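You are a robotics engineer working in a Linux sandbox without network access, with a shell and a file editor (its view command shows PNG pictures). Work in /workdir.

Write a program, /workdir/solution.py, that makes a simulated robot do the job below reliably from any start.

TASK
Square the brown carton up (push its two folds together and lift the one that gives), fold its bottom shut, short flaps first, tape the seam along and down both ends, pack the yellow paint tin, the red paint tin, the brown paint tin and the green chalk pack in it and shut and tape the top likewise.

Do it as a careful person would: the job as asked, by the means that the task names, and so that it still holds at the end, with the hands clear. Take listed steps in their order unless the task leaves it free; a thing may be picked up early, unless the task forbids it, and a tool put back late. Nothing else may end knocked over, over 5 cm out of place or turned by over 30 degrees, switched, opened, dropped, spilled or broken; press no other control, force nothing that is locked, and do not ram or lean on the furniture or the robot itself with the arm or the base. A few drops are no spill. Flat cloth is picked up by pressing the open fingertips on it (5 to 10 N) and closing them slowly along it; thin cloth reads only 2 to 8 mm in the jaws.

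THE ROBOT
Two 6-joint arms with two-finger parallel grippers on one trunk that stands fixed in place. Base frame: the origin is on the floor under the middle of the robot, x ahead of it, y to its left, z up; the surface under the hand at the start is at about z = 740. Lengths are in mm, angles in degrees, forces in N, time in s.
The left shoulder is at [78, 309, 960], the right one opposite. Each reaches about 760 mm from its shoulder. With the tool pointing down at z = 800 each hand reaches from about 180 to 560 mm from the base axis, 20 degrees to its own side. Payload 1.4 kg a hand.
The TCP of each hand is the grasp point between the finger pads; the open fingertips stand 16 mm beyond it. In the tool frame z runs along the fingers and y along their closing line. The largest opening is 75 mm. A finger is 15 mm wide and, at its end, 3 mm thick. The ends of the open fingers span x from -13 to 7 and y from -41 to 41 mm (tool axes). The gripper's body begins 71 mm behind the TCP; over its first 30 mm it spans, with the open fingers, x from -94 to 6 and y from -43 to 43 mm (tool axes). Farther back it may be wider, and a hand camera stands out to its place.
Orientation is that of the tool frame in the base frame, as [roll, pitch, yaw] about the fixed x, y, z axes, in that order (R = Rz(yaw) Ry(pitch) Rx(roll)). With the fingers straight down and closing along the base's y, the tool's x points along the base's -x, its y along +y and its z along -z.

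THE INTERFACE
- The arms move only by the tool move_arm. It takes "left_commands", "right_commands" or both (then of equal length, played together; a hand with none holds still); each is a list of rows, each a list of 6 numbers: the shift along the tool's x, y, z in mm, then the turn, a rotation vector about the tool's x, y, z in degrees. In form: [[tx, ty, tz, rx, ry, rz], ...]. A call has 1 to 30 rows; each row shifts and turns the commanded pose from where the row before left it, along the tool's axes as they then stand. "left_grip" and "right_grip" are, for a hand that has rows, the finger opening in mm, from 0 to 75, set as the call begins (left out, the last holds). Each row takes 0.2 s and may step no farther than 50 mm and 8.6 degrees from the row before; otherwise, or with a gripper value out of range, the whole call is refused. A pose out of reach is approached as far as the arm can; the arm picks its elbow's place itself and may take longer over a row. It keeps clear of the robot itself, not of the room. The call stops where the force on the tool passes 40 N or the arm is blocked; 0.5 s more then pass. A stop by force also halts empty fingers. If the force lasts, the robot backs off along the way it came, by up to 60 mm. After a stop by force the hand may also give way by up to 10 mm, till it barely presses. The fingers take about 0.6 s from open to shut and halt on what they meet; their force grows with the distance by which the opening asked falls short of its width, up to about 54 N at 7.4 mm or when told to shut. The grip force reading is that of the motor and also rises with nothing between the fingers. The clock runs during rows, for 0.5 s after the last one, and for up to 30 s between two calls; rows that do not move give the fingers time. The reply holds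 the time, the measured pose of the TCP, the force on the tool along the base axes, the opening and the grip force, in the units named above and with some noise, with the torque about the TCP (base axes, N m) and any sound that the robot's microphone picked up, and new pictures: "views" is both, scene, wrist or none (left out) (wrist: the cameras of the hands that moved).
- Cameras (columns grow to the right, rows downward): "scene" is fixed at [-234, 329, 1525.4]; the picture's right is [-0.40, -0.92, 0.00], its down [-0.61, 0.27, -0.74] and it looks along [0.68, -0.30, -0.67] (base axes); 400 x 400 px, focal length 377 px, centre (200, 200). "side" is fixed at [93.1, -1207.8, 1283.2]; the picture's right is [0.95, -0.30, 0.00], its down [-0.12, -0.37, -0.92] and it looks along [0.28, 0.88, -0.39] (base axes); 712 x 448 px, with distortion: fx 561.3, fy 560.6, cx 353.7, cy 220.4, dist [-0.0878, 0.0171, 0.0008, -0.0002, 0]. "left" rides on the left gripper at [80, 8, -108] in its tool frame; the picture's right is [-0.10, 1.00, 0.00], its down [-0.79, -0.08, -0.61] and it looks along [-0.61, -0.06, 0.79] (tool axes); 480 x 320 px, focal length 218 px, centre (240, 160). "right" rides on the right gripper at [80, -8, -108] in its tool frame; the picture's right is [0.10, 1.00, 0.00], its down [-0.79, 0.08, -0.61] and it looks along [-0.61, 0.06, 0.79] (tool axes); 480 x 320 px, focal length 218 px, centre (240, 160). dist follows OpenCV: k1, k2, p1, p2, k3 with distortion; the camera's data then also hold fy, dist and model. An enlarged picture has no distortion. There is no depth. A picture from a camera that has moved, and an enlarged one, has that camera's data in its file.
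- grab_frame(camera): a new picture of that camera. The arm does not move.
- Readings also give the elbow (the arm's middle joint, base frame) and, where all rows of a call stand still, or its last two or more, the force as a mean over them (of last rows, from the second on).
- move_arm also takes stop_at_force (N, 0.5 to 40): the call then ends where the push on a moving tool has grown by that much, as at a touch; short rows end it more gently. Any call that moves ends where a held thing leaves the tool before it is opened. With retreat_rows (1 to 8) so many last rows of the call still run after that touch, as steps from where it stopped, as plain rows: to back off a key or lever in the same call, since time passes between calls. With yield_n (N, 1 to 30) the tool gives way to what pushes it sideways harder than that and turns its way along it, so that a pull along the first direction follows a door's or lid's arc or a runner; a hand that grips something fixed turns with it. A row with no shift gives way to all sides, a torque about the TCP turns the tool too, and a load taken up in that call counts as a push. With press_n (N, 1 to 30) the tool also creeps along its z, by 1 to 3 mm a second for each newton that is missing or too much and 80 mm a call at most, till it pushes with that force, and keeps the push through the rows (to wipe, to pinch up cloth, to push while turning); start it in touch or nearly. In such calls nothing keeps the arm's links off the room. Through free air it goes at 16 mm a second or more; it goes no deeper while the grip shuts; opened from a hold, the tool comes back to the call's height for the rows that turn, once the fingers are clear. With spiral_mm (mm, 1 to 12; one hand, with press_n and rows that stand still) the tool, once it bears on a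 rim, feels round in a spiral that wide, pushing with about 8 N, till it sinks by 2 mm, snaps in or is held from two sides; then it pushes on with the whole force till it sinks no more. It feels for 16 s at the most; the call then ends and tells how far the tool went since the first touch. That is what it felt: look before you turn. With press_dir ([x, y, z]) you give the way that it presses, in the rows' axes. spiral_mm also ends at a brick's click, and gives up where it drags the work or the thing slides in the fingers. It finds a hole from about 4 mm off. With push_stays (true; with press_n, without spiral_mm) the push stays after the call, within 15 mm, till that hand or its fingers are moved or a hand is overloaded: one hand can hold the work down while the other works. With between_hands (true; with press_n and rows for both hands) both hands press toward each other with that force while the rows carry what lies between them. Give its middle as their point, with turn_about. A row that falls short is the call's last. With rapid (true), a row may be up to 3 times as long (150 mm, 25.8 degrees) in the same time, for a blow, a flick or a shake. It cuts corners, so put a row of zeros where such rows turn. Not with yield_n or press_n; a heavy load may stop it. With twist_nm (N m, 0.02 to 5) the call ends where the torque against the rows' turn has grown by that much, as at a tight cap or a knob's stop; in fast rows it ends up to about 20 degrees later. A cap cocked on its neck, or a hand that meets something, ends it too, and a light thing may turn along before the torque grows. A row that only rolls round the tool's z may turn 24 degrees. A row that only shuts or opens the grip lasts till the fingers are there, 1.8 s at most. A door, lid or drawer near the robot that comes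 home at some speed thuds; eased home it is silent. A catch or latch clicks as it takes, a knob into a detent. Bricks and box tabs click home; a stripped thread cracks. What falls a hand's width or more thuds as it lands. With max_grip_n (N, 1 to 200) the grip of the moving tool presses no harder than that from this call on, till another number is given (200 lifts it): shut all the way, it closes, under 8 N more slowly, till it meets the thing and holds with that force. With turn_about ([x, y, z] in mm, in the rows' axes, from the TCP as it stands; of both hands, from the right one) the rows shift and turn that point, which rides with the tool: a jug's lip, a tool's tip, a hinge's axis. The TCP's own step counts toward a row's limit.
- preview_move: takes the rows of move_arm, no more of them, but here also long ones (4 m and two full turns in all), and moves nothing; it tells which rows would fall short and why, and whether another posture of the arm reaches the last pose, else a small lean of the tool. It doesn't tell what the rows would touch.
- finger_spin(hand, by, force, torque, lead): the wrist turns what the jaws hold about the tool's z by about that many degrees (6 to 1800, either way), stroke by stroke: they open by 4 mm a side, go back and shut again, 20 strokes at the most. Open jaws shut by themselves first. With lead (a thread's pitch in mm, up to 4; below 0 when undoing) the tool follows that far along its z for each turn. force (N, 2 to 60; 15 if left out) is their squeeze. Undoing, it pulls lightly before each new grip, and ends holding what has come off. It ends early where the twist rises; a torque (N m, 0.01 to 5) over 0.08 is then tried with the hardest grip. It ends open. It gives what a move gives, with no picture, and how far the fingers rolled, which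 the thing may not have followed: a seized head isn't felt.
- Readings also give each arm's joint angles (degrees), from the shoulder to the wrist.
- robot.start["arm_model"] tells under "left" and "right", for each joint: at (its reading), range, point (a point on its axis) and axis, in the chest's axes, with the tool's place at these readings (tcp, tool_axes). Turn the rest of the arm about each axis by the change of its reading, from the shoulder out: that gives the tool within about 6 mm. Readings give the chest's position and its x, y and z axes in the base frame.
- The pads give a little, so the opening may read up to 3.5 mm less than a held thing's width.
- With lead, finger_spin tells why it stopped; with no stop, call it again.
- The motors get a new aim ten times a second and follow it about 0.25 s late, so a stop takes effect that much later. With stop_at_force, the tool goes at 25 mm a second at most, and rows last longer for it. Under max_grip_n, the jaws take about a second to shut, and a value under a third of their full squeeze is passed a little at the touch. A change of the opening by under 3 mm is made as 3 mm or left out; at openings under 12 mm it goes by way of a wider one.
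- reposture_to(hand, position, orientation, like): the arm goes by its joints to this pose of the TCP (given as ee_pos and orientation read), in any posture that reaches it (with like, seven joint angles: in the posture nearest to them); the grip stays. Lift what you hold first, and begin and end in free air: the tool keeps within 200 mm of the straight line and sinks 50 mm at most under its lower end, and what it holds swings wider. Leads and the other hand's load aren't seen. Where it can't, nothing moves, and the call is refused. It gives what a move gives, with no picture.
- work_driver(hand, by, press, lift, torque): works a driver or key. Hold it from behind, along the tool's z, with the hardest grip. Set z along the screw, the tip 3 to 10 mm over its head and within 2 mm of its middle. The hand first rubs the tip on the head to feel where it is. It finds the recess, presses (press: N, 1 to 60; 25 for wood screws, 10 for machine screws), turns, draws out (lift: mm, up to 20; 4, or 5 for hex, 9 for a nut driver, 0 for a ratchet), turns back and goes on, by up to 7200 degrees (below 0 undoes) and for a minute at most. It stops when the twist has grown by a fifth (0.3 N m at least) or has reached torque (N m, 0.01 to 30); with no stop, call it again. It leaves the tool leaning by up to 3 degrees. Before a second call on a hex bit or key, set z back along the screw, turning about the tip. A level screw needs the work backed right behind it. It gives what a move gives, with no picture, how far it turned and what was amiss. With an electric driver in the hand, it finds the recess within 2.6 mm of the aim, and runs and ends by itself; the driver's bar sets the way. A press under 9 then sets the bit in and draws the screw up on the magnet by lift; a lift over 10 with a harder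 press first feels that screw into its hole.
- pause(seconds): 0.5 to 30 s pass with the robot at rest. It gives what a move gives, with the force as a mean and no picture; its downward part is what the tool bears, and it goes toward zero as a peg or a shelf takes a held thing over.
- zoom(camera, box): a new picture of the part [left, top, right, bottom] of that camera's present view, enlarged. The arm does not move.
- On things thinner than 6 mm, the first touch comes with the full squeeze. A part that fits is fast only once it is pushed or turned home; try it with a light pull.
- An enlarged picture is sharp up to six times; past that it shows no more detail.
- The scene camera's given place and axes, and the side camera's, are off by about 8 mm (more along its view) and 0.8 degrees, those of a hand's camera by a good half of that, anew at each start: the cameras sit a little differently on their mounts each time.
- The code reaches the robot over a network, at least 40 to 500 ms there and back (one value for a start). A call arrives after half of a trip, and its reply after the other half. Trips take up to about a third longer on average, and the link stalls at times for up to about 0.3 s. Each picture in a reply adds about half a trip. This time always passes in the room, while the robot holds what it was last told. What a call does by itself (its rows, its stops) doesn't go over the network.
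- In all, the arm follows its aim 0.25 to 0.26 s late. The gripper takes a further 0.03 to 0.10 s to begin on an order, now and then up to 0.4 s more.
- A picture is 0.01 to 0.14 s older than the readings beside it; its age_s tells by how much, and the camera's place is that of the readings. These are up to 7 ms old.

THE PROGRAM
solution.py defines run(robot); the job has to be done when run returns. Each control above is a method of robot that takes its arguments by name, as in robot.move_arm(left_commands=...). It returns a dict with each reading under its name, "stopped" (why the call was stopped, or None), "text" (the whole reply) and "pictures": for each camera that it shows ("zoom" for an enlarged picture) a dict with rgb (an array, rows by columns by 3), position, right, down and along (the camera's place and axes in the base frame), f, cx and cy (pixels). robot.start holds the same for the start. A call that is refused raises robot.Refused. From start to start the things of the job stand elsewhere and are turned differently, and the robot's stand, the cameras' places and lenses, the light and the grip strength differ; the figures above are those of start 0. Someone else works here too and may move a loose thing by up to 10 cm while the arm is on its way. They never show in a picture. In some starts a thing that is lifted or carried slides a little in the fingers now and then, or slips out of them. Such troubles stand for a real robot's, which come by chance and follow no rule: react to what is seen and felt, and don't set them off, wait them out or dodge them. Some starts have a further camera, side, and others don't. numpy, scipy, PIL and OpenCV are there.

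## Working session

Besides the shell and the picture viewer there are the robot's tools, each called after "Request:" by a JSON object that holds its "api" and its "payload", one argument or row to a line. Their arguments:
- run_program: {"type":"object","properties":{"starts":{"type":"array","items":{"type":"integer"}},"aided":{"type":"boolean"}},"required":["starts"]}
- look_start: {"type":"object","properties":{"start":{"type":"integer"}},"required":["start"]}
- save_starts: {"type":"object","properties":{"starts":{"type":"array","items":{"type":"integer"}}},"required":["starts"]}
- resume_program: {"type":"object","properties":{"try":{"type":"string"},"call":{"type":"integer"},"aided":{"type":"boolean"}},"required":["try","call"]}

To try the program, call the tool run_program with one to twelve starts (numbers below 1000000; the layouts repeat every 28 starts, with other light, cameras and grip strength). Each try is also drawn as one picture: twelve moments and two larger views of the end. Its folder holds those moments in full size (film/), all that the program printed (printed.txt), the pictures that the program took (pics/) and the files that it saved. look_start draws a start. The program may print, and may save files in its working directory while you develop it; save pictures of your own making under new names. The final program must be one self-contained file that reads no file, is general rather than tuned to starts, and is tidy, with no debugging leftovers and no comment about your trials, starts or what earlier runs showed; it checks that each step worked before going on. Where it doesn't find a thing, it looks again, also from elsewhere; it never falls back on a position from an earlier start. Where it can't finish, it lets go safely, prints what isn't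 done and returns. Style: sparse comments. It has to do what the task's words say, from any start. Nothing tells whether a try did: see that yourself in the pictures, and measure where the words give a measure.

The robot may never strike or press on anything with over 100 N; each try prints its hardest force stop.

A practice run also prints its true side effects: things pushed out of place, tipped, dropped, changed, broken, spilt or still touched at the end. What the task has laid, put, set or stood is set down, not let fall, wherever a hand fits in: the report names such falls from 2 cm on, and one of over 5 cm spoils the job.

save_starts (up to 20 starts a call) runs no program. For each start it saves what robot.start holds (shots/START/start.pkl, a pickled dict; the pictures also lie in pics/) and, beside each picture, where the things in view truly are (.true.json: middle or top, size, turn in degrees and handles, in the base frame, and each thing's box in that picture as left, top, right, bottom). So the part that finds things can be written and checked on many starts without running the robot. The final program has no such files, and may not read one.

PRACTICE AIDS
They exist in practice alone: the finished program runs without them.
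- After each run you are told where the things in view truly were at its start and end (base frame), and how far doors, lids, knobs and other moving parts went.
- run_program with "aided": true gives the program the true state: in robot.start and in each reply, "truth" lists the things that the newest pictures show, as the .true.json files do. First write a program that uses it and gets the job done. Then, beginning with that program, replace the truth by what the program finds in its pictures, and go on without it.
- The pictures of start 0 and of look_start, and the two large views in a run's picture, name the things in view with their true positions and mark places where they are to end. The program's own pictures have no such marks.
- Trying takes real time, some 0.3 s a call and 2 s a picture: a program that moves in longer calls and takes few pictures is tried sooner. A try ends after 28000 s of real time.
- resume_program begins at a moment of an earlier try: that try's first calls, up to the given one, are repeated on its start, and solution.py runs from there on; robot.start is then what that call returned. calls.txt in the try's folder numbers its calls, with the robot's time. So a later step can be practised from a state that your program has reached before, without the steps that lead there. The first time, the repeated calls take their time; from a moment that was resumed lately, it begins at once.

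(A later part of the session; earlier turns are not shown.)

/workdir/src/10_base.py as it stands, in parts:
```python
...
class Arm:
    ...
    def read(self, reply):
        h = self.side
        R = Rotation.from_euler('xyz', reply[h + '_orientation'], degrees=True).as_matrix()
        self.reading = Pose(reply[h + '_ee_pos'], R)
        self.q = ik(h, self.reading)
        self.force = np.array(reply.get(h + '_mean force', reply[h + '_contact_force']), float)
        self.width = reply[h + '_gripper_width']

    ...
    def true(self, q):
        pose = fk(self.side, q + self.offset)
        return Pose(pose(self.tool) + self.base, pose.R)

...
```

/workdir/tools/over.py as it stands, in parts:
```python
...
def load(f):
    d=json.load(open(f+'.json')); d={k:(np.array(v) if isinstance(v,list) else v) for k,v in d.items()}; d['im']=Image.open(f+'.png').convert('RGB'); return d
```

View /workdir/scratch/a.png

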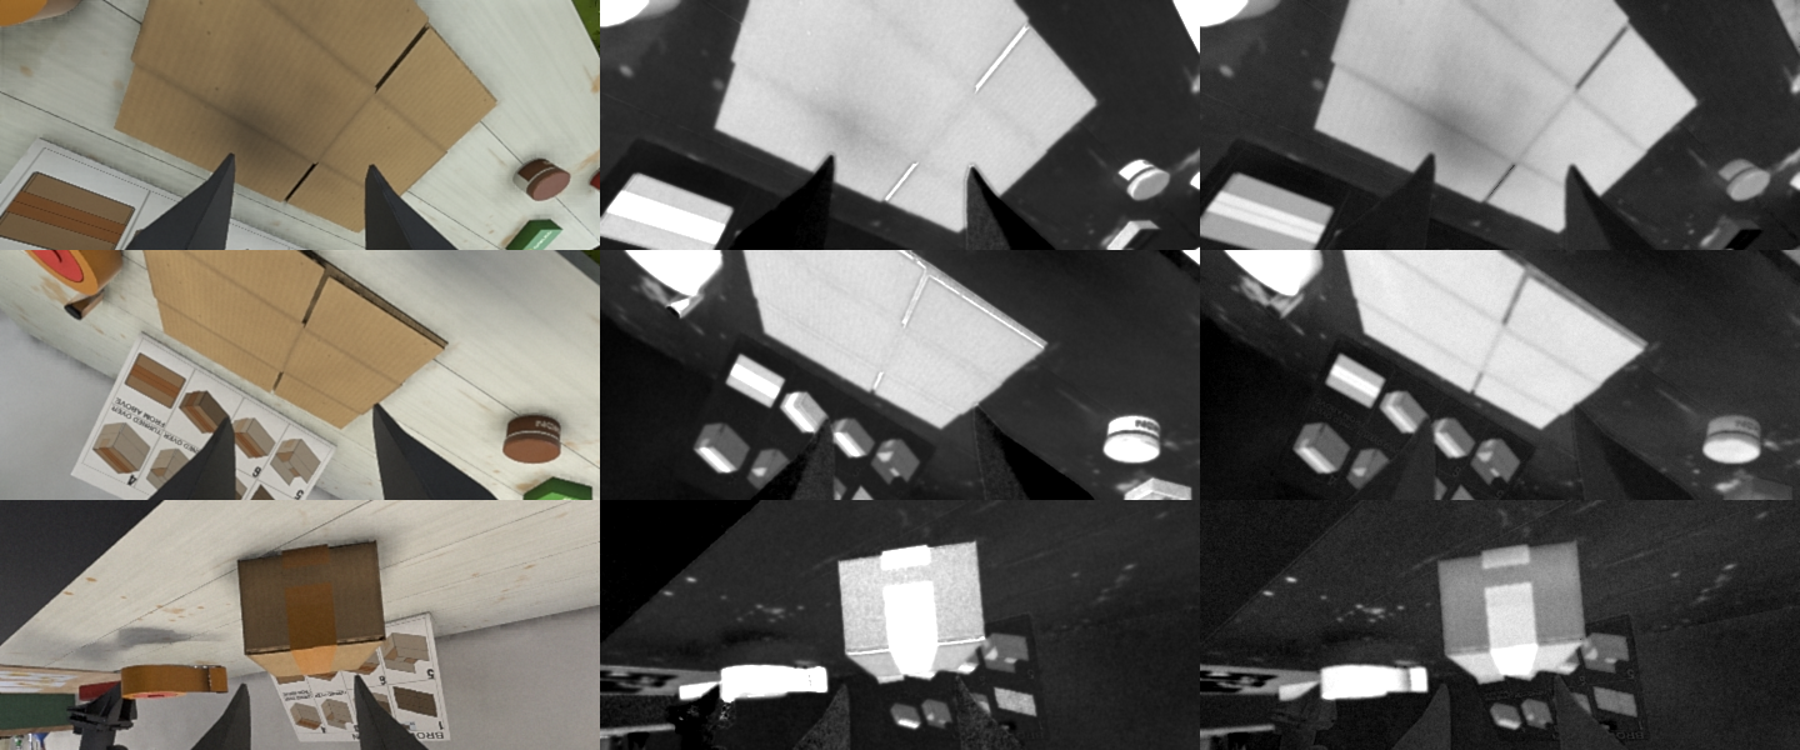

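```bash
cd /workdir; cat > tools/tru.py <<'E'
import json,pickle
def things(i):
    T={}
    for c in ('side','scene','left','right'):
        T.update({t['name'].replace('brown carton ',''):t for t in json.load(open(f'/workdir/shots/{i}/pics/000_{c}.true.json'))['things']})
    return T
def shot(i): return pickle.load(open(f'/workdir/shots/{i}/start.pkl','rb'))
E
python3 - <<'E'
exec(open('tools/tru.py').read())
T=things(6)
for n in T:
    if 'flap' not in n or 'left top' in n: print(n,{k:v for k,v in T[n].items() if k not in('name','box')})
for i in range(28):
    T=things(i); f=lambda n: n in T and (*map(int,T[n]['centre'][:2]),int(T[n]['yaw']))
    print(i,'C',f('brown carton'),'L',f('carton leaflet'),'G',f('red tape gun'),*[f(n)[:2] for n in T if ('tin' in n or 'chalk' in n) and 'shirt' not in n])
E
```

```text
brown carton {'centre': [420.0, -60.0, 742.0], 'size': [200.0, 101.0, 4.0], 'yaw': -90.0, 'tilt': 0, 'foot_top_z': [740.0, 743.0]}
yellow paint tin {'centre': [457.0, 199.0, 759.0], 'size': [50.0, 50.0, 38.0], 'yaw': 2.0, 'tilt': 0, 'foot_top_z': [740.0, 778.0]}
inside {'top': [375.0, -60.0, 813.0], 'size': [188.0, 128.0], 'yaw': -90.0}
red paint tin {'centre': [604.0, 130.0, 759.0], 'size': [50.0, 50.0, 38.0], 'yaw': -175.0, 'tilt': 0, 'foot_top_z': [740.0, 778.0]}
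brown paint tin {'centre': [474.0, 302.0, 759.0], 'size': [50.0, 50.0, 38.0], 'yaw': -159.0, 'tilt': 0, 'foot_top_z': [740.0, 778.0]}
green chalk pack {'centre': [342.0, 296.0, 753.0], 'size': [75.0, 45.0, 26.0], 'yaw': -70.0, 'tilt': 0, 'foot_top_z': [740.0, 766.0]}
left wall {'centre': [420.0, -30.0, 748.0], 'moves': 'turns', 'axis': [-1.0, 0.0, 0.0], 'pivot': [420.0, -100.0, 749.0], 'now': 2.0, 'shut_open': [90.0, 0.0]}
back wall {'centre': [420.0, -200.0, 751.0], 'moves': 'turns', 'axis': [-1.0, 0.0, 0.0], 'pivot': [420.0, -300.0, 749.0], 'now': 178.0, 'shut_open': [90.0, 0.0]}
left top flap {'centre': [502.0, -30.0, 748.0], 'handles': [[530.0, -30.0, 748.0]], 'moves': 'turns', 'axis': [0.0, 1.0, -0.03], 'pivot': [467.0, -30.0, 748.0], 'now': 0.0, 'shut_open': [90.0, 0.0]}
right wall {'centre': [420.0, -230.0, 744.0], 'moves': 'turns', 'axis': [-1.0, 0.0, 0.0], 'pivot': [420.0, -160.0, 743.0], 'now': 2.0, 'shut_open': [90.0, 0.0]}
0 C False L False G False (368, 18) (369, 192) (469, 87) (279, 107)
1 C (385, -263, -16) L False G (479, -561, -12) (330, 47) (389, -61) (468, 123) (378, 167)
2 C (351, -74, -88) L False G False (592, 59) (454, 216) (361, 132) (470, 106)
3 C (495, -48, -97) L False G False (517, 207) (504, 114) (593, 173) (582, 327)
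4 C False L False G False (412, -17) (554, 7) (445, 180) (361, 83)
5 C (522, 48, -91) L False G False (366, 205) (386, 310) (290, 126) (600, 218)
6 C (420, -60, -90) L False G False (457, 199) (604, 130) (474, 302) (342, 296)
7 C (297, -180, -63) L False G False (468, -109) (393, 74) (487, -19) (314, 137)
8 C (432, -101, -107) L False G False (497, 205) (591, 226) (416, 64) (330, 215)
9 C False L False G False (633, 81) (493, 170) (473, 68) (317, 46)
10 C False L False G False (596, 237) (499, 28) (413, 65) (389, 174)
11 C (361, -160, -95) L False G False (477, 31) (423, 111) (326, 27) (522, 198)
12 C (392, -131, -75) L False G False (470, 42) (591, 39) (303, 66) (304, 265)
13 C (403, -201, -97) L False G False (542, 79) (265, 135) (444, 207) (273, -32)
14 C (445, -75, -68) L False G False (555, 319) (398, 211) (506, 186) (656, 103)
15 C (522, -98, -106) L False G False (654, 166) (504, 137) (751, 244) (408, 116)
16 C (509, -181, -76) L False G False (616, 27) (412, -1) (636, 148) (424, 99)
17 C (299, -123, -78) L (733, -201, -96) G False (255, 219) (466, 113) (476, 261) (320, 54)
18 C (344, -132, -95) L False G False (515, 28) (524, 180) (359, 157) (254, 94)
19 C (499, -46, -88) L False G False (579, 183) (663, 174) (476, 119) (417, 236)
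20 C (429, -110, 10) L False G False (593, 124) (365, 180) (584, 248) (308, 79)
21 C (471, -133, -54) L False G (579, -447, 5) (691, 28) (446, 88) (544, 158) (543, 246)
22 C (431, -86, -89) L False G False (446, 144) (575, 233) (301, 122) (640, 99)
23 C (453, -166, -38) L False G False (502, 21) (367, 17) (456, 95) (573, 146)
24 C (410, -172, -63) L False G False (373, 165) (485, 96) (391, 65) (667, 80)
25 C (446, -42, -90) L False G False (543, 288) (284, 329) (351, 206) (421, 353)
26 C (402, -84, -96) L False G False (597, 287) (446, 190) (513, 114) (359, 308)
27 C False L False G False (460, 284) (390, -5) (444, 182) (536, 22)
```

```bash
cd /workdir && ls && ls src dev tools && cat src/10_base.py
```

```text
__pycache__
dev
pics
runs
scratch
shots
solution.py
src
start0
tools
dev:
dev.py
e1.py
e10.py
e11.py
e12.py
e13.py
e14.py
e15.py
e2.py
e3.py
e4.py
e5.py
e6.py
e7.py
e8.py
e9.py
f1.py
f10.py
f11.py
f2.py
f3.py
f4.py
f5.py
f6.py
f7.py
f8.py
f9.py
g1.py
g2.py
g3.py
g4.py
g5.py
g6.py
h1.py
h2.py
h3.py
h4.py
h5.py
i1.py
i2.py
i3.py
i4.py
kin.py
lib0.py
lib1.py
lib2.py
lib3.py
lib4.py

src:
10_base.py

tools:
b.sh
calfit.py
calfit2.py
geo.py
mont.py
over.py
tops.py
tru.py
ut.py
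v.sh
import cv2
import numpy as np
from scipy.ndimage import map_coordinates
from scipy.optimize import least_squares, minimize
from scipy.spatial.transform import Rotation

TABLE = 740.0
SIDE = {'left': 1, 'right': -1}
LIMITS = np.array([[-148, 173], [-88, 118], [37, 175], [-88, 88], [2, 178], [-118, 118]], float)
STIFFNESS = np.array([80, 80, 80, 10.5, 10.5, 10])
DOWN = np.diag([-1.0, 1.0, -1.0])
TIP = np.array([0.0, 0.0, 16.0])
UP = np.array([0.0, 0.0, 1.0])


class Trouble(Exception):
    pass


def V(*a):
    return np.array(a, float)


def unit(v):
    return v / np.linalg.norm(v, axis=-1, keepdims=True)


def sin(a):
    return np.sin(np.radians(a))


def cos(a):
    return np.cos(np.radians(a))


def atan(y, x):
    return np.degrees(np.arctan2(y, x))


def wrap(a, period=360):
    return (a + period / 2) % period - period / 2


def Rx(a):
    return np.array([[1, 0, 0], [0, cos(a), -sin(a)], [0, sin(a), cos(a)]])


def Ry(a):
    return np.array([[cos(a), 0, sin(a)], [0, 1, 0], [-sin(a), 0, cos(a)]])


def Rz(a):
    return np.array([[cos(a), -sin(a), 0], [sin(a), cos(a), 0], [0, 0, 1]])


def turn(vector):
    return cv2.Rodrigues(np.radians(np.array(vector, float)))[0]


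def rotvec(R):
    return Rotation.from_matrix(R).as_rotvec(degrees=True)


class Pose:
    """A frame, with the force (N) and moment (N m) that a hand is to exert there."""

    def __init__(self, p, R=np.eye(3), wrench=np.zeros(6)):
        self.p, self.R, self.wrench = np.array(p, float), R, wrench

    def __matmul__(self, other):
        return Pose(self.p + self.R @ other.p, self.R @ other.R)

    def __call__(self, *point):
        return np.asarray(point[0] if len(point) == 1 else point, float) @ self.R.T + self.p

    def inverse(self):
        return Pose(-self.R.T @ self.p, self.R.T)

    def moved(self, *by):
        return Pose(self.p + (by[0] if len(by) == 1 else V(*by)), self.R, self.wrench)

    def pushing(self, force, at=TIP):
        force = np.asarray(force, float)
        return Pose(self.p, self.R, self.wrench + np.r_[force, np.cross(self.R @ at / 1000, force)])

    def toward(self, other, t):
        return Pose(self.p + t * (other.p - self.p), turn(t * rotvec(other.R @ self.R.T)) @ self.R,
                    self.wrench + t * (other.wrench - self.wrench))


def place(point, R, at=TIP):
    return Pose(point - R @ np.asarray(at, float), R)


# ---------------------------------------------------------------- arms

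def chain(side, q):
    s = SIDE[side]
    base = V(60, 300 * s, 960)
    R = Rz(-s * q[0])
    points, axes = [base, base + 20 * R[:, 0]], [-s * UP] + [R[:, 1]] * 3
    for angle, link in zip(q[1:4], ((0, 0, 264), (-60, 0, 245), (0, 0, 74))):
        R = R @ Ry(angle)
        points.append(points[-1] + R @ link)
    axes.append(-s * R[:, 0])
    R = R @ Rx(-s * (q[4] - 90)) @ Rz(-s * q[5])
    points.append(points[-1])
    axes.append(-s * R[:, 2])
    return Pose(points[-1] + R @ (44, 0, 166.3), R), np.array(points), np.array(axes)


def fk(side, q):
    return chain(side, q)[0]


def ik(side, pose):
    s = SIDE[side]
    wrist = pose(-44, 0, -166.3) - V(60, 300 * s, 960)
    bearing = atan(wrist[1], wrist[0])
    M = Rz(-bearing) @ pose.R
    yaw = -np.degrees(np.arcsin(np.clip(M[1, 2], -1, 1)))
    pitch = wrap(atan(M[0, 2], M[2, 2]) - 120) + 120
    N = Rx(-yaw) @ Ry(-pitch) @ M
    x, y = np.hypot(*wrist[:2]) - 20 - 74 * sin(pitch), wrist[2] - 74 * cos(pitch)
    upper, fore = 264, np.hypot(60, 245)
    c = (x * x + y * y - upper ** 2 - fore ** 2) / (2 * upper * fore)
    bend = np.degrees(np.arccos(np.clip(c, -1, 1)))
    shoulder = atan(x, y) - atan(fore * sin(bend), upper + fore * cos(bend))
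    elbow = bend + 13.76 - 200 * max(0, c - 1)
    return V(-s * bearing, shoulder, elbow, pitch - shoulder - elbow, 90 - s * yaw, -s * atan(N[1, 0], N[0, 0]))


def torques(side, q, wrench):
    tool, points, axes = chain(side, q)
    return (axes * (np.cross((tool.p - points) / 1000, wrench[:3]) + wrench[3:])).sum(1)


def slack(q):
    return float(np.minimum(q - LIMITS[:, 0], LIMITS[:, 1] - q).min())


FINGER = np.array([[0, 2, 11, 6], [-2, 3, -2, 8], [-7, 5, -18, 12], [-10, 8, -36, 16], [-45, 4, -46, 14],
                   [-72, 4, -54, 12], [-90, 4, -58, 8], [-4, 17, -57, 12]], float)
PALM = np.array([[x, y, -76, 20] for x in (-14, -44, -74) for y in (-23, 23)] +
                [[-44, 0, z, 32] for z in (-110, -140, -170)] +
                [[x, 0, -120, 8] for x in (0, 20, 40, 60)] + [[87, 0, -114, 20]], float)


def hand_balls(width):
    finger = FINGER + (0, width / 2, 0, 0)
    return np.vstack([finger, finger * (1, -1, 1, 1), PALM])


def balls(side, q, hand):
    """The hand and the arm as rows of centre and radius."""
    tool, p, axes = chain(side, q)
    out = SIDE[side] * axes[4]
    arm = [p[4] + 40 * out, p[4] + 68 * out, (p[3] + p[4]) / 2 + 55 * out, p[3]]
    arm += [p[2] + k * (p[3] - p[2]) for k in (0, 0.25, 0.5, 0.75)]
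    return np.c_[np.vstack([tool(hand[:, :3]), arm]), np.r_[hand[:, 3], 32, 32, 25, 42, 60, 55, 50, 45]]


class Block:
    def __init__(self, pose, *half):
        self.pose, self.half = pose, V(*half)

    def gap(self, balls):
        d = np.abs((balls[:, :3] - self.pose.p) @ self.pose.R) - self.half
        return (np.linalg.norm(np.maximum(d, 0), axis=1) + np.minimum(d.max(1), 0) - balls[:, 3]).min()


def gap_between(a, b):
    return (np.linalg.norm(a[:, None, :3] - b[None, :, :3], axis=2) - a[:, None, 3] - b[None, :, 3]).min()


def find_way(start, goal, gap, room=25):
    """Joint postures from start to goal that keep clear, by two random trees grown toward each other."""
    ends = [(q, min(gap(q) - 3, room)) for q in (start, goal)]

    def free(a, b):
        n = int(np.abs(b - a).max() / 2.5) + 1
        for k in np.random.default_rng(n).permutation(n):
            q = a + (b - a) * (k + 1) / n
            if gap(q) < min([room] + [g + max(0, np.abs(q - e).max() - 8) for e, g in ends]):
                return False
        return True

    if free(start, goal):
        return [goal]
    rng = np.random.default_rng(0)
    trees = [[[start]], [[goal]]]
    for i in range(1500):
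        own, other = trees[i % 2], trees[1 - i % 2]
        aim = np.clip(start + (goal - start) * rng.random() + rng.normal(0, 15 + i / 20, 6), *(LIMITS + (4, -4)).T)
        near = min(own, key=lambda way: np.linalg.norm(way[-1] - aim))
        q = near[-1] + (aim - near[-1]) * min(1, 35 / np.linalg.norm(aim - near[-1]))
        if not free(near[-1], q):
            continue
        own.append(near + [q])
        link = min(other, key=lambda way: np.linalg.norm(way[-1] - q))
        if free(q, link[-1]):
            rest = (own[-1] + link[::-1])[::1 - 2 * (i % 2)]
            way = [start]
            while len(rest) > 1:
                rest = rest[next(k for k in range(len(rest) - 1, 0, -1) if k == 1 or free(rest[0], rest[k])):]
                way.append(rest[0])
            return way[1:]
    raise Trouble('no clear way for the arm')


class Arm:
    def __init__(self, side, reply):
        self.side = side
        self.offset, self.base, self.tool = np.zeros(6), np.zeros(3), np.zeros(3)
        self.friction = V(0.5, 0.55, 0.5, 0.3, 0.3, 0.3)
        self.load, self.held = None, np.zeros((0, 4))
        self.read(reply)
        self.reset()

    def read(self, reply):
        h = self.side
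        R = Rotation.from_euler('xyz', reply[h + '_orientation'], degrees=True).as_matrix()
        self.reading = Pose(reply[h + '_ee_pos'], R)
        self.q = ik(h, self.reading)
        self.force = np.array(reply.get(h + '_mean force', reply[h + '_contact_force']), float)
        self.width = reply[h + '_gripper_width']

    def reset(self):
        self.command, self.aim = self.reading, self.pose
        self.q_aim, self.heading, self.bias = self.q, np.zeros(6), np.zeros(6)

    def true(self, q):
        pose = fk(self.side, q + self.offset)
        return Pose(pose(self.tool) + self.base, pose.R)

    @property
    def pose(self):
        return self.true(self.q)

    def joints(self, pose):
        return ik(self.side, Pose(pose(-self.tool) - self.base, pose.R)) - self.offset

    def steer(self, pose):
        """The command that makes the soft joints rest at this pose under its wrench, their load and friction."""
        if self.load:
            pose = pose.pushing(self.load[0] * UP, self.load[1])
        q = self.joints(pose)
        self.worst = min(getattr(self, 'worst', (99,)), (slack(q), *q.round()))  #DEV
        if slack(q) < -15:
            raise Trouble('out of reach')
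        q = np.clip(q, *LIMITS.T)
        self.heading = np.clip(self.heading + (q - self.q_aim) / 0.3, -1, 1)
        self.bias = self.bias * np.exp(-np.abs(q - self.q_aim).max() / 30)
        self.q_aim = q
        q = q + self.bias + self.heading * self.friction + np.degrees(torques(self.side, q, pose.wrench) / STIFFNESS)
        return fk(self.side, np.clip(q, *LIMITS.T))

    def trim(self):
        error = self.q_aim - self.q
        wrong = np.abs(error) > 0.06
        self.heading = np.where(wrong & (self.heading * np.sign(error) < 0.6), 0.6 * np.sign(error), self.heading)
        self.bias = np.clip(self.bias + wrong * error, -2.5, 2.5)

    def row(self, command):
        step = self.command.inverse() @ command
        self.command = command
        return np.r_[step.p, rotvec(step.R)]


class Body:
    def __init__(self, robot):
        self.robot, self.reply = robot, robot.start
        self.arms = {h: Arm(h, robot.start) for h in SIDE}
        self.left, self.right = self.arms['left'], self.arms['right']
        self.blocks = {}

    def take(self, reply):
        self.reply = reply
        for arm in self.arms.values():
            arm.read(reply)
        return reply

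    def move(self, left=None, right=None, step=30.0, swing=6.0, rest=0, **options):
        """Leads the hands through their poses in step. Returns False if the call was stopped."""
        ways = {h: list(w) if isinstance(w, (list, tuple)) else [w]
                for h, w in (('left', left), ('right', right)) if w is not None}
        for h in SIDE:
            if h + '_grip' in options:
                ways.setdefault(h, [self.arms[h].aim])
        commands = {h: [] for h in ways}
        for i in range(max(map(len, ways.values()))):
            legs = {h: (self.arms[h].aim, w[min(i, len(w) - 1)]) for h, w in ways.items()}
            n = int(np.ceil(max(max(np.linalg.norm(b.p - a.p) / step, np.linalg.norm(rotvec(b.R @ a.R.T)) / swing,
                                    np.linalg.norm((b.wrench - a.wrench)[:3]) / 3, 1) for a, b in legs.values())))
            for h, (a, b) in legs.items():
                commands[h] += [self.arms[h].steer(a.toward(b, k / n)) for k in range(1, n + 1)]
                self.arms[h].aim = b
        return self.send(commands, rest, **options)

    def gap(self, side, width=None, ignore=()):
        """How far a posture keeps from the table, the things and the other arm."""
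        arm, other = self.arms[side], self.arms['left' if side == 'right' else 'right']
        hand = np.vstack([hand_balls(arm.width if width is None else width), arm.held])
        shift = np.r_[arm.base, 0]
        others = balls(other.side, other.q + other.offset, np.vstack([hand_balls(other.width), other.held]))
        blocks = [block for name, block in self.blocks.items() if name not in ignore]

        def gap(q):
            own = balls(side, q + arm.offset, hand) + shift
            found = [(own[:, 2] - own[:, 3]).min() - TABLE] + [block.gap(own) for block in blocks]
            return min(found + ([] if 'arm' in ignore else [gap_between(own, others) - 10]))
        return gap

    def travel(self, side, pose, grip=None, ignore=(), **options):
        arm = self.arms[side]
        goal = np.clip(arm.joints(pose), *LIMITS.T)
        way = [arm.q_aim] + find_way(arm.q_aim, goal, self.gap(side, max(arm.width, grip or 0), ignore))
        poses = []
        for a, b in zip(way, way[1:]):
            n = int(max(np.abs(b - a).max() / 7, np.linalg.norm(arm.true(b).p - arm.true(a).p) / 40)) + 1
            poses += [arm.true(a + (b - a) * k / n) for k in range(1, n + 1)]
        if grip is not None:
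            options[side + '_grip'] = grip
        return self.move(**{side: poses}, step=48, swing=8.3, **options)

    def settle(self, *hands, within=0.7):
        """Takes out what the joints fall short of their aim in free air."""
        for _ in range(5):
            arms = [a for a in map(self.arms.get, hands) if np.linalg.norm(a.pose.p - a.aim.p) > within]
            if not arms:
                break
            for arm in arms:
                arm.trim()
            self.move(**{arm.side: arm.aim for arm in arms})

    def send(self, commands, rest=0, **options):
        rows = {h: [] for h in commands}
        for poses in zip(*commands.values()):
            starts = [self.arms[h].command for h in commands]
            n = int(np.ceil(max(max(np.linalg.norm(b.p - a.p) / 49, np.linalg.norm(rotvec(b.R @ a.R.T)) / 8.4, 1)
                                for a, b in zip(starts, poses))))
            for h, a, b in zip(commands, starts, poses):
                rows[h] += [self.arms[h].row(a.toward(b, k / n)).tolist() for k in range(1, n + 1)]
        for h in rows:
            rows[h] += [[0.0] * 6] * rest
        count = len(next(iter(rows.values())))
        views = options.pop('views', None)
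        for i in range(0, count, 30):
            if views and i + 30 >= count:
                options['views'] = views
            reply = self.take(self.robot.move_arm(**{h + '_commands': r[i:i + 30] for h, r in rows.items()}, **options))
            short = [text for key, text in reply.items() if 'out of reach' in key]
            if short: print('SHORT', self.robot.n, short)  #DEV
            if reply['stopped'] or any('other arm' in text for text in short):
                print('STOP', reply['stopped'])  #DEV
                for h in rows:
                    self.arms[h].reset()
                return False
        return True
```

```bash
cd /workdir && cat dev/dev.py dev/lib2.py dev/lib3.py
```

```text
import pickle, os, copy
np.set_printoptions(precision=1, suppress=True, linewidth=200)
CAL6={'right':dict(offset=V(-0.34,0.21,0.34,1.38,-0.88,1.85),tool=V(2.5,-1,0),base=V(12.29,-2.78,-2.29)),
      'left':dict(offset=V(-0.4,-0.81,1.12,-1.98,0.08,-2.24),tool=V(6,1,-1),base=V(-5.69,1.11,0.51))}
class Counter:
    def __init__(s,robot,n=0): s._r=robot; s.n=n; s.start=robot.start; s.Refused=robot.Refused
    def __getattr__(s,k):
        f=getattr(s._r,k)
        def g(**kw):
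            r=f(**kw); s.n+=1; return r
        return g
def dump(o):
    if isinstance(o,Pose): return ('POSE',o.p,o.R,o.wrench)
    if isinstance(o,dict): return {k:dump(v) for k,v in o.items()}
    return o
def undump(o):
    if isinstance(o,tuple) and len(o)==4 and isinstance(o[0],str) and o[0]=='POSE': return Pose(*o[1:])
    if isinstance(o,dict): return {k:undump(v) for k,v in o.items()}
    return o
class Dev(Body):
    def __init__(s,robot,state=None,cal=CAL6):
        super().__init__(Counter(robot,state[1] if state else 0)); s.states={}; s.keep={}; s.jlog=[]; s.top=911.5
        for h,a in s.arms.items(): a.__dict__.update(cal[h]); a.reset()
        if state:
            s.states={k:v for k,v in pickle.load(open(f'/workdir/runs/{state[0]}/states.pkl','rb')).items() if k<=state[1]}
            st=undump(s.states[max(s.states)]); s.keep=st['keep']
            for h,a in s.arms.items(): a.__dict__.update(st[h])
    def send(s,commands,rest=0,say=False,tr=False,**o):
        ok=super().send(commands,rest,**o)
        s.states[s.robot.n]=dump(dict(keep=dict(s.keep),**{h:dict(a.__dict__) for h,a in s.arms.items()})); pickle.dump(s.states,open('states.pkl','wb'))
        for h in commands:
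            a=s.arms[h]; w=a.__dict__.pop('worst',(99,))
            if w[0]<1: print('  LIMIT',s.robot.n,h,V(*w))
            s.jlog.append((h,a.q-a.q_aim,a.heading,a.aim.wrench))
            if say: print(' ',s.robot.n,h[0],'p',a.pose.p,'err',a.pose.p-a.aim.p,'rot',rotvec(a.pose.R@a.aim.R.T),'F',a.force,'w',a.width)
        g=gap_between(*[balls(h,a.q,np.vstack([hand_balls(a.width),a.held])) for h,a in s.arms.items()])
        if g<15: print('  NEAR',s.robot.n,round(g))
        for l in s.reply['text'].split('\n'):
            if 'heard' in l and l!='heard: rip': print('  ',s.robot.n,l)
        pickle.dump(s.jlog,open('jlog.pkl','wb'))
        if tr: s.truth()
        return ok
    def truth(s,cams=('side',),say=True):
        s.th=getattr(s,'th',{}); o={}; s.fresh=set()
        for c in cams:
            for t in s.robot.grab_frame(camera=c).get('truth',[]):
                n=t['name'].replace('brown carton ',''); s.th[n]=t; s.fresh.add(n)
                if 'now' in t:
                    if n in('left wall','right wall'): o['th']=f"th={t['now']:.0f}"
                    elif 'flap' in n and abs(t['now'])>2.5: o[n]=''.join(w[0] for w in n.replace('back','k').split()[:2])+f"={t['now']:.0f}"
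                elif n in('inside','red tape gun'): pass
                elif n in('brown carton',): o[n]=f"{n[:5]}{[int(x) for x in t.get('centre',t.get('top'))]}y{t['yaw']:.0f}t{t.get('tilt','')}"
                elif 'tin' not in n and 'chalk' not in n and 'leaflet' not in n: o[n]=str(t)
        if say: print('  T',s.robot.n,*sorted(o.values()))
        return s.th
    def carton(s,say=False):
        t=s.truth(('side','scene'),say); g=lambda n: V(*t[n]['centre'])
        s.blocks.update({n:Block(Pose(x['centre'],Rz(x['yaw'])),*V(*x['size'])/2) for n,x in t.items() if 'tin' in n or 'chalk' in n or 'gun' in n})
        F=s.fresh; f=g('brown carton')
        if 'left wall' in F and 'right wall' in F: c=(g('right wall')+g('left wall'))/2; u=unit(g('right wall')-g('left wall')); n=unit(c-f)
        elif 'back wall' in F: c=(g('back wall')+f)/2; n=unit(g('back wall')-f); u=unit(g('right wall')-c) if 'right wall' in F else unit(c-g('left wall'))
        else:
            k='right wall' if 'right wall' in F else 'left wall'; u=Rz(t['brown carton']['yaw'])[:,0]; d=g(k)-f; u=u*np.sign(d@u)*(1 if k[0]=='r' else -1); n=unit(d-u*(d@u)); c=f+n*71.7
        n=unit(n-u*(n@u))
        return Pose(c,np.c_[u,np.cross(n,u),n])
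    def zoom(s,cam,P,half):
        pic=s.robot.start['pictures'].get(cam) or pickle.load(open('/workdir/shots/6/start.pkl','rb'))['pictures'][cam]
        d=P-pic['position']; z=d@pic['along']; u=V(pic['cx']+pic['f']*(d@pic['right'])/z,pic['cy']+pic['f']*(d@pic['down'])/z)
        H,W=pic['rgb'].shape[:2]; hy=half*pic['f']/z; hx=hy*W/H
        return s.robot.zoom(camera=cam,box=[int(max(0,u[0]-hx)),int(max(0,u[1]-hy)),int(min(W,u[0]+hx)),int(min(H,u[1]+hy))])
def upper(b,say=True):
    B=b.carton(say); s=np.sign(B.R[2,1]); yaw=atan(B.R[1,0],B.R[0,0]); yaw=wrap(yaw+70,180)-70
    W=Pose(B(0,s*50.5,0),Rz(yaw)); 
    if say: print('  W',W.p,round(yaw,1),'tilt',round(float(np.degrees(np.arccos(min(1,abs(B.R[2,1]))))),1))
    return W
def hand(heading,tilt): return Rz(heading)@Ry(-tilt)@DOWN
def pinch(s,along,beta,flip,bend=0,depth=54):
    d=V(0,-s*sin(bend),cos(bend)); y=V(0,cos(bend),s*sin(bend))*flip; t=V(1,0,0)
    z=-(d*cos(beta)+t*sin(beta))
    return Pose(V(along,s*71.7,0)+d*depth,np.c_[np.cross(y,z),y,z])
def yawof(W): return atan(W.R[1,0],W.R[0,0])
def hold(b,side,W,s=-1,beta=45):
    k=SIDE[side]; G=pinch(s,-50*k,-beta*k,k); g=W@G
    b.travel(side,g@Pose((0,0,-65)),60); b.move(**{side:g},step=15); b.move(**{side:[g]*3,side+'_grip':0},say=1)
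    return G
def letgo(b,side):
    g=b.arms[side].aim
    b.move(**{side:[g]*2,side+'_grip':40}); b.move(**{side:g@Pose((0,0,-70))})


def fold_short(b,side,G,e,a0=0,deep=168):
    s=-SIDE[side]; other='left' if side=='right' else 'right'; arm,holder=b.arms[side],b.arms[other]
    held=holder.aim; W0=held@G.inverse(); yaw=yawof(W0); W0=Pose((*W0.p[:2],b.top),Rz(yaw)); PT=V(-3,0,16)
    def box(): return W0.moved(*(holder.pose.p-held.p)[:2],0)
    nrm=lambda a: W0.R@V(s*cos(a),0,sin(a))
    rot=lambda a: hand(yaw+90+s*np.interp(a,[0,60],[78,88]),np.interp(a,[0,90,130,165],[35,30,20,5]))
    off=lambda a: nrm(a)*(3.5+10*abs(nrm(a)@rot(a)[:,0]))
    def tip(a,out=0,F=0):
        r=np.interp(a,[0,90,140],[58,54,50])
        p=V(s*100,e,-3.5)+V(-s*sin(a),0,cos(a))*r
        return place(box()(p)+off(a)+nrm(a)*out,rot(a),PT).pushing(-F*nrm(a))
    b.travel(side,tip(a0,30),0); b.settle(side)
    a=a0; F=2.5; hist=[]
    for i in range(20):
        g=min(a+20,deep)
        b.move(**{side:tip(g,0,F),other:held.pushing(F*nrm(g)*V(1,1,0),V(0,0,0))},step=12)
        p=box().inverse()(arm.pose(PT)-off(g))-V(s*100,0,-3.5); a=wrap(atan(-s*p[0],p[2])-90)+90
        lag=(arm.pose(PT)-arm.aim(PT))@nrm(g); print('   g %.0f a %.0f r %.0f F %.1f lag %.1f'%(g,a,np.hypot(p[0],p[2]),F,lag),box().p-W0.p,end=''); b.truth()
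        F=np.clip(F+0.2*lag,0,12)
        hist.append(a)
        if a>deep-4 or (a>150 and F>6 and a-hist[-2]<3) or (F>11 and a-hist[-3]<3): break
    b.zoom('side',W0.p,250)
    b.move(**{side:[tip(a) for a in (150,135,120,100,85)]+[tip(85).moved(0,0,90)],other:held},step=15); upper(b); b.zoom('side',W0.p,250)

def held_at(b,side,s=-1):
    W=upper(b); c=V(*b.th['brown carton' if s<0 else 'back wall']['centre']); W=Pose((*(c-s*W.R[:,1]*71.7)[:2],b.top),W.R); b.blocks['box']=Block(W.moved(0,0,-50),108,80,122)
    return W.inverse()@b.arms[side].pose
def fold_long(b,W,a0=0,deep=88):
    yaw=yawof(W); PT=V(-3,0,16); S={'left':1,'right':-1}
    nrm=lambda s,a: W.R@V(0,s*cos(a),sin(a))
    def tip(h,a,out=0,F=0):
        s=S[h]; r=np.interp(a,[0,90],[56,46])
        p=V(-s*np.interp(a,[30,80],[0,15]),s*70,0)+V(0,-s*sin(a),cos(a))*r
        return place(W(p)+nrm(s,a)*(8+out),hand(yaw+90-s*80,np.interp(a,[0,60],[50,55])),PT).pushing(-F*nrm(s,a))
    for h in S: b.travel(h,tip(h,a0,30),0)
    b.settle(*S)
    a=a0; F=0; hist=[]
    for i in range(20):
        g=min(a+12,deep)
        b.move(**{h:tip(h,g,0,F) for h in S},step=12); A=[]; L=[]
        for h,s in S.items():
            arm=b.arms[h]; p=W.inverse()(arm.pose(PT)-8*nrm(s,g))-V(0,s*70,0); A.append(max(0,atan(-s*p[1],p[2]))); L.append((arm.pose(PT)-arm.aim(PT))@nrm(s,g))
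        a=np.mean(A); print('   g %.0f F %.1f'%(g,F),V(*A),V(*L),end=''); b.truth()
        F=np.clip(F+0.2*np.mean(L),0,14); hist.append(a)
        if i%3==2: b.zoom('side',W.p,250)
        if a>deep-4 or (F>12 and a-hist[-3]<3): break
    b.zoom('scene',W.p,200); b.zoom('side',W.p,250)
    b.move(**{h:[tip(h,a) for a in (70,55,45)]+[tip(h,45,20).moved(0,0,40)] for h in S},step=12); upper(b); b.zoom('side',W.p,250)
def block(b,W): b.blocks['box']=Block(W.moved(0,0,-50),108,80,122)
PT=V(-3,0,16)
def hinge(W,name):
    yaw,d,z={'front':(0,70,0),'right':(90,100,-3.5),'back':(180,70,0),'left':(270,100,-3.5)}[name]
    return W@Pose((0,0,z),Rz(yaw))@Pose((0,-d,0))
def push_flap(b,side,H,e,rot,a0,deep,F=2.5,hold=None,r=(58,54,50)):
    arm=b.arms[side]; holder=b.arms.get(hold); held=holder.aim if hold else None; p0=holder.pose.p if hold else None
    now=lambda: H.moved(*(holder.pose.p-p0)[:2],0) if hold else H
    nrm=lambda a: H.R@V(0,-cos(a),sin(a))
    off=lambda a: nrm(a)*(3.5+10*abs(nrm(a)@rot(a)[:,0])+3*abs(nrm(a)@rot(a)[:,1]))
    def tip(a,out=0,F=0):
        rr=np.interp(a,[0,90,140],r)
        return place(now()(e,rr*sin(a),rr*cos(a))+off(a)+nrm(a)*out,rot(a),PT).pushing(-F*nrm(a))
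    b.travel(side,tip(a0,30),0,ignore=('box',) if a0>20 else ()); b.settle(side)
    a=a0; hist=[]
    for i in range(20):
        g=min(a+20,deep)
        b.move(**{side:tip(g,0,F)},**({hold:held.pushing(F*nrm(g)*V(1,1,0),V(0,0,0))} if hold else {}),step=12)
        p=now().inverse()(arm.pose(PT)-off(g)); a=wrap(atan(p[1],p[2])-90)+90
        lag=(arm.pose(PT)-arm.aim(PT))@nrm(g); print('   g %.0f a %.0f r %.0f F %.1f lag %.1f'%(g,a,np.hypot(p[1],p[2]),F,lag),now().p-H.p,end=''); b.truth()
        F=np.clip(F+0.2*lag,0,12); hist.append(a)
        if a>deep-4 or (F>9 and i>2 and a-hist[-2]<3): break
    return tip
def roll_flap(b,W,s,beta=-65,deep=78,along=-80,a0=0,N=3,grip=True):
    G=lambda a: W@pinch(s,along,beta,1,a)
    def P(a):
        g=G(a); k=min(1,max(0,a)/25); h=W(along,s*71.7,0)
        g=g.pushing(-N*UP*min(1,a/10+.3),g.R.T@(h-g.p)); g.wrench=g.wrench+np.r_[0,0,0,W.R[:,0]*s*0.28*k]; return g
    if grip:
        b.travel('left',G(a0)@Pose((0,0,-50)),45); b.move(left=G(a0),step=15); b.move(left=[G(a0)]*3,left_grip=0,say=1,tr=1)
    for lo,hi in ((a0,30),(30,55),(55,deep)):
        b.move(left=[P(a) for a in np.linspace(lo,hi,7)[1:]],step=10,swing=4,say=1); upper(b)
    b.zoom('side',W.p,250)
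    b.move(left=[P(a) for a in (70,60,50)]+[G(42)],step=10,swing=4)
    b.move(left=[b.left.aim]*2,left_grip=20); b.move(left=b.left.aim@Pose((0,0,-50)),tr=1); b.zoom('side',W.p,250)
def carry(b,W,W2,s=1):
    G=pinch(s,-30,-45,1); g=W@G
    b.travel('left',g@Pose((0,0,-65)),60); b.move(left=g,step=15); b.move(left=[g]*3,left_grip=0,say=1)
    b.move(left=[g.moved(0,0,20),(W2@G).moved(0,0,20),W2@G],step=15,swing=4); letgo(b,'left')
ROLLER=V(105,-62,0); COM=V(-10,-10,0)
NAT=Pose((-85,-23,0),Ry(-25)@DOWN); REV=Pose((-82,-23,0),Ry(-15)@Rz(180)@DOWN)
def gun_truth(b):
    t=b.truth(('right','side'),False).get('red tape gun'); print('  gun',t and (t['centre'],t['yaw'],t['tilt']))
    if t: R=Rz(t['yaw']); return Pose(V(*t['centre'][:2],769)+R@V(36,8.5,0),R)
def take_gun(b,G,grasp):
    g=G@grasp; a=b.right
    b.travel('right',g.moved(0,0,70),55,ignore=('red tape gun',)); b.move(right=g,step=15); b.settle('right'); b.move(right=[g]*4,right_grip=0,say=1)
    gi=grasp.inverse(); a.load=(4.7,gi(COM)); a.held=np.c_[gi(GUN[:,:3]),GUN[:,3]]
    if not b.move(right=g.moved(0,0,50),step=15,say=1):
        a.load=None; a.held=np.zeros((0,4)); b.move(right=[g.moved(0,0,70)]*2,right_grip=55); take_gun(b,gun_truth(b),grasp)
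def put_gun(b,G,grasp):
    g=G@grasp; a=b.right
    b.move(right=g.moved(0,0,8),step=15); b.settle('right'); b.move(right=g,step=4); a.load=None; a.held=np.zeros((0,4)); b.move(right=g,say=1)
    b.move(right=[g]*3,right_grip=55); b.move(right=g.moved(0,0,70))
def gunpose(W,u,z,lean,n=0):
    R=W.R@Ry(-lean)@np.array([[0,1,0],[0,0,-1],[-1,0,0.]])
    return place(W(u,n,z),R,ROLLER)
def press(b,W,u=-65,tilt=35,N=12):
    P=lambda z,F=0: place(W(u,0,z),hand(yawof(W),tilt),V(5,0,16)).pushing(-F*UP)
    b.travel('left',P(80),75); b.settle('left'); b.move(left=P(42,3),step=10,say=1,tr=1)
    b.move(left=P(25,9),step=5,say=1,tr=1,left_grip=60); b.move(left=P(12,11),step=5,say=1,tr=1,left_grip=45); b.move(left=P(3,N),step=4,say=1,tr=1)
    return P

GUN=np.array([[28*cos(a),28*sin(a),0,32] for a in range(0,360,60)]+[[g,-23,0,20] for g in (-70,-100,-130,-160,-178)]+[[105,-62,0,26],[70,-45,0,26]],float)
class Roller:
    def __init__(s,b,W):
        s.b,s.W=b,W; s.shift,s.bias=b.keep.get('roller',(np.zeros(3),np.zeros(3)))
    def pose(s,p,a,lean,F):
        nrm=V(-sin(a),0,cos(a)); p=V(p[0],0,p[1])+s.shift+s.bias-nrm*F*1.0
        return (gunpose(s.W,p[0],p[2],lean,p[1])@REV).pushing(-F*(s.W.R@nrm),REV.inverse()(ROLLER))
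    def at(s): return (s.W.inverse()@s.b.right.pose@REV.inverse())(ROLLER)
    def step(s,p,a,lean,F,learn=True,left=None):
        b=s.b; b.keep['roller']=(s.shift,s.bias); nrm=V(-sin(a),0,cos(a))
        b.move(right=s.pose(p,a,lean,F),left=left,step=6,swing=3)
        e=s.at()+nrm*F*1.0-V(p[0],0,p[1])-s.shift
        print('    %d'%b.robot.n,V(*p),'l %.0f F %.1f e'%(lean,F),e,'shift',s.shift,'bias',s.bias,b.reply.get('heard',''))
        if np.abs(e).max()>25: raise Trouble('roller')
        if learn:
            s.shift=s.shift+nrm*(e@nrm)*(F>3); s.bias=s.bias-0.6*e; s.bias=s.bias-nrm*(s.bias@nrm)
        b.keep['roller']=(s.shift,s.bias); return e
    def corner(s,k,angles,lean,F=1.5):
        P=[s.pose((k*97-17.5*sin(a),-3.5+17.5*cos(a)),a,lean,F) for a in angles]
        s.b.move(right=P,step=4,swing=3); print('    corner',s.at()-s.shift)
def carry(b,W,W2,s=1,a=0,along=-30,beta=-45,lift=15):
    G=pinch(s,along,beta,1,a); g=W@G
    b.travel('left',g@Pose((0,0,-65)),50); b.move(left=g,step=15); b.move(left=[g]*3,left_grip=0,say=1)
    b.move(left=[g.moved(0,0,lift),(W2@G).moved(0,0,lift),W2@G],step=15,swing=4); letgo(b,'left')
```

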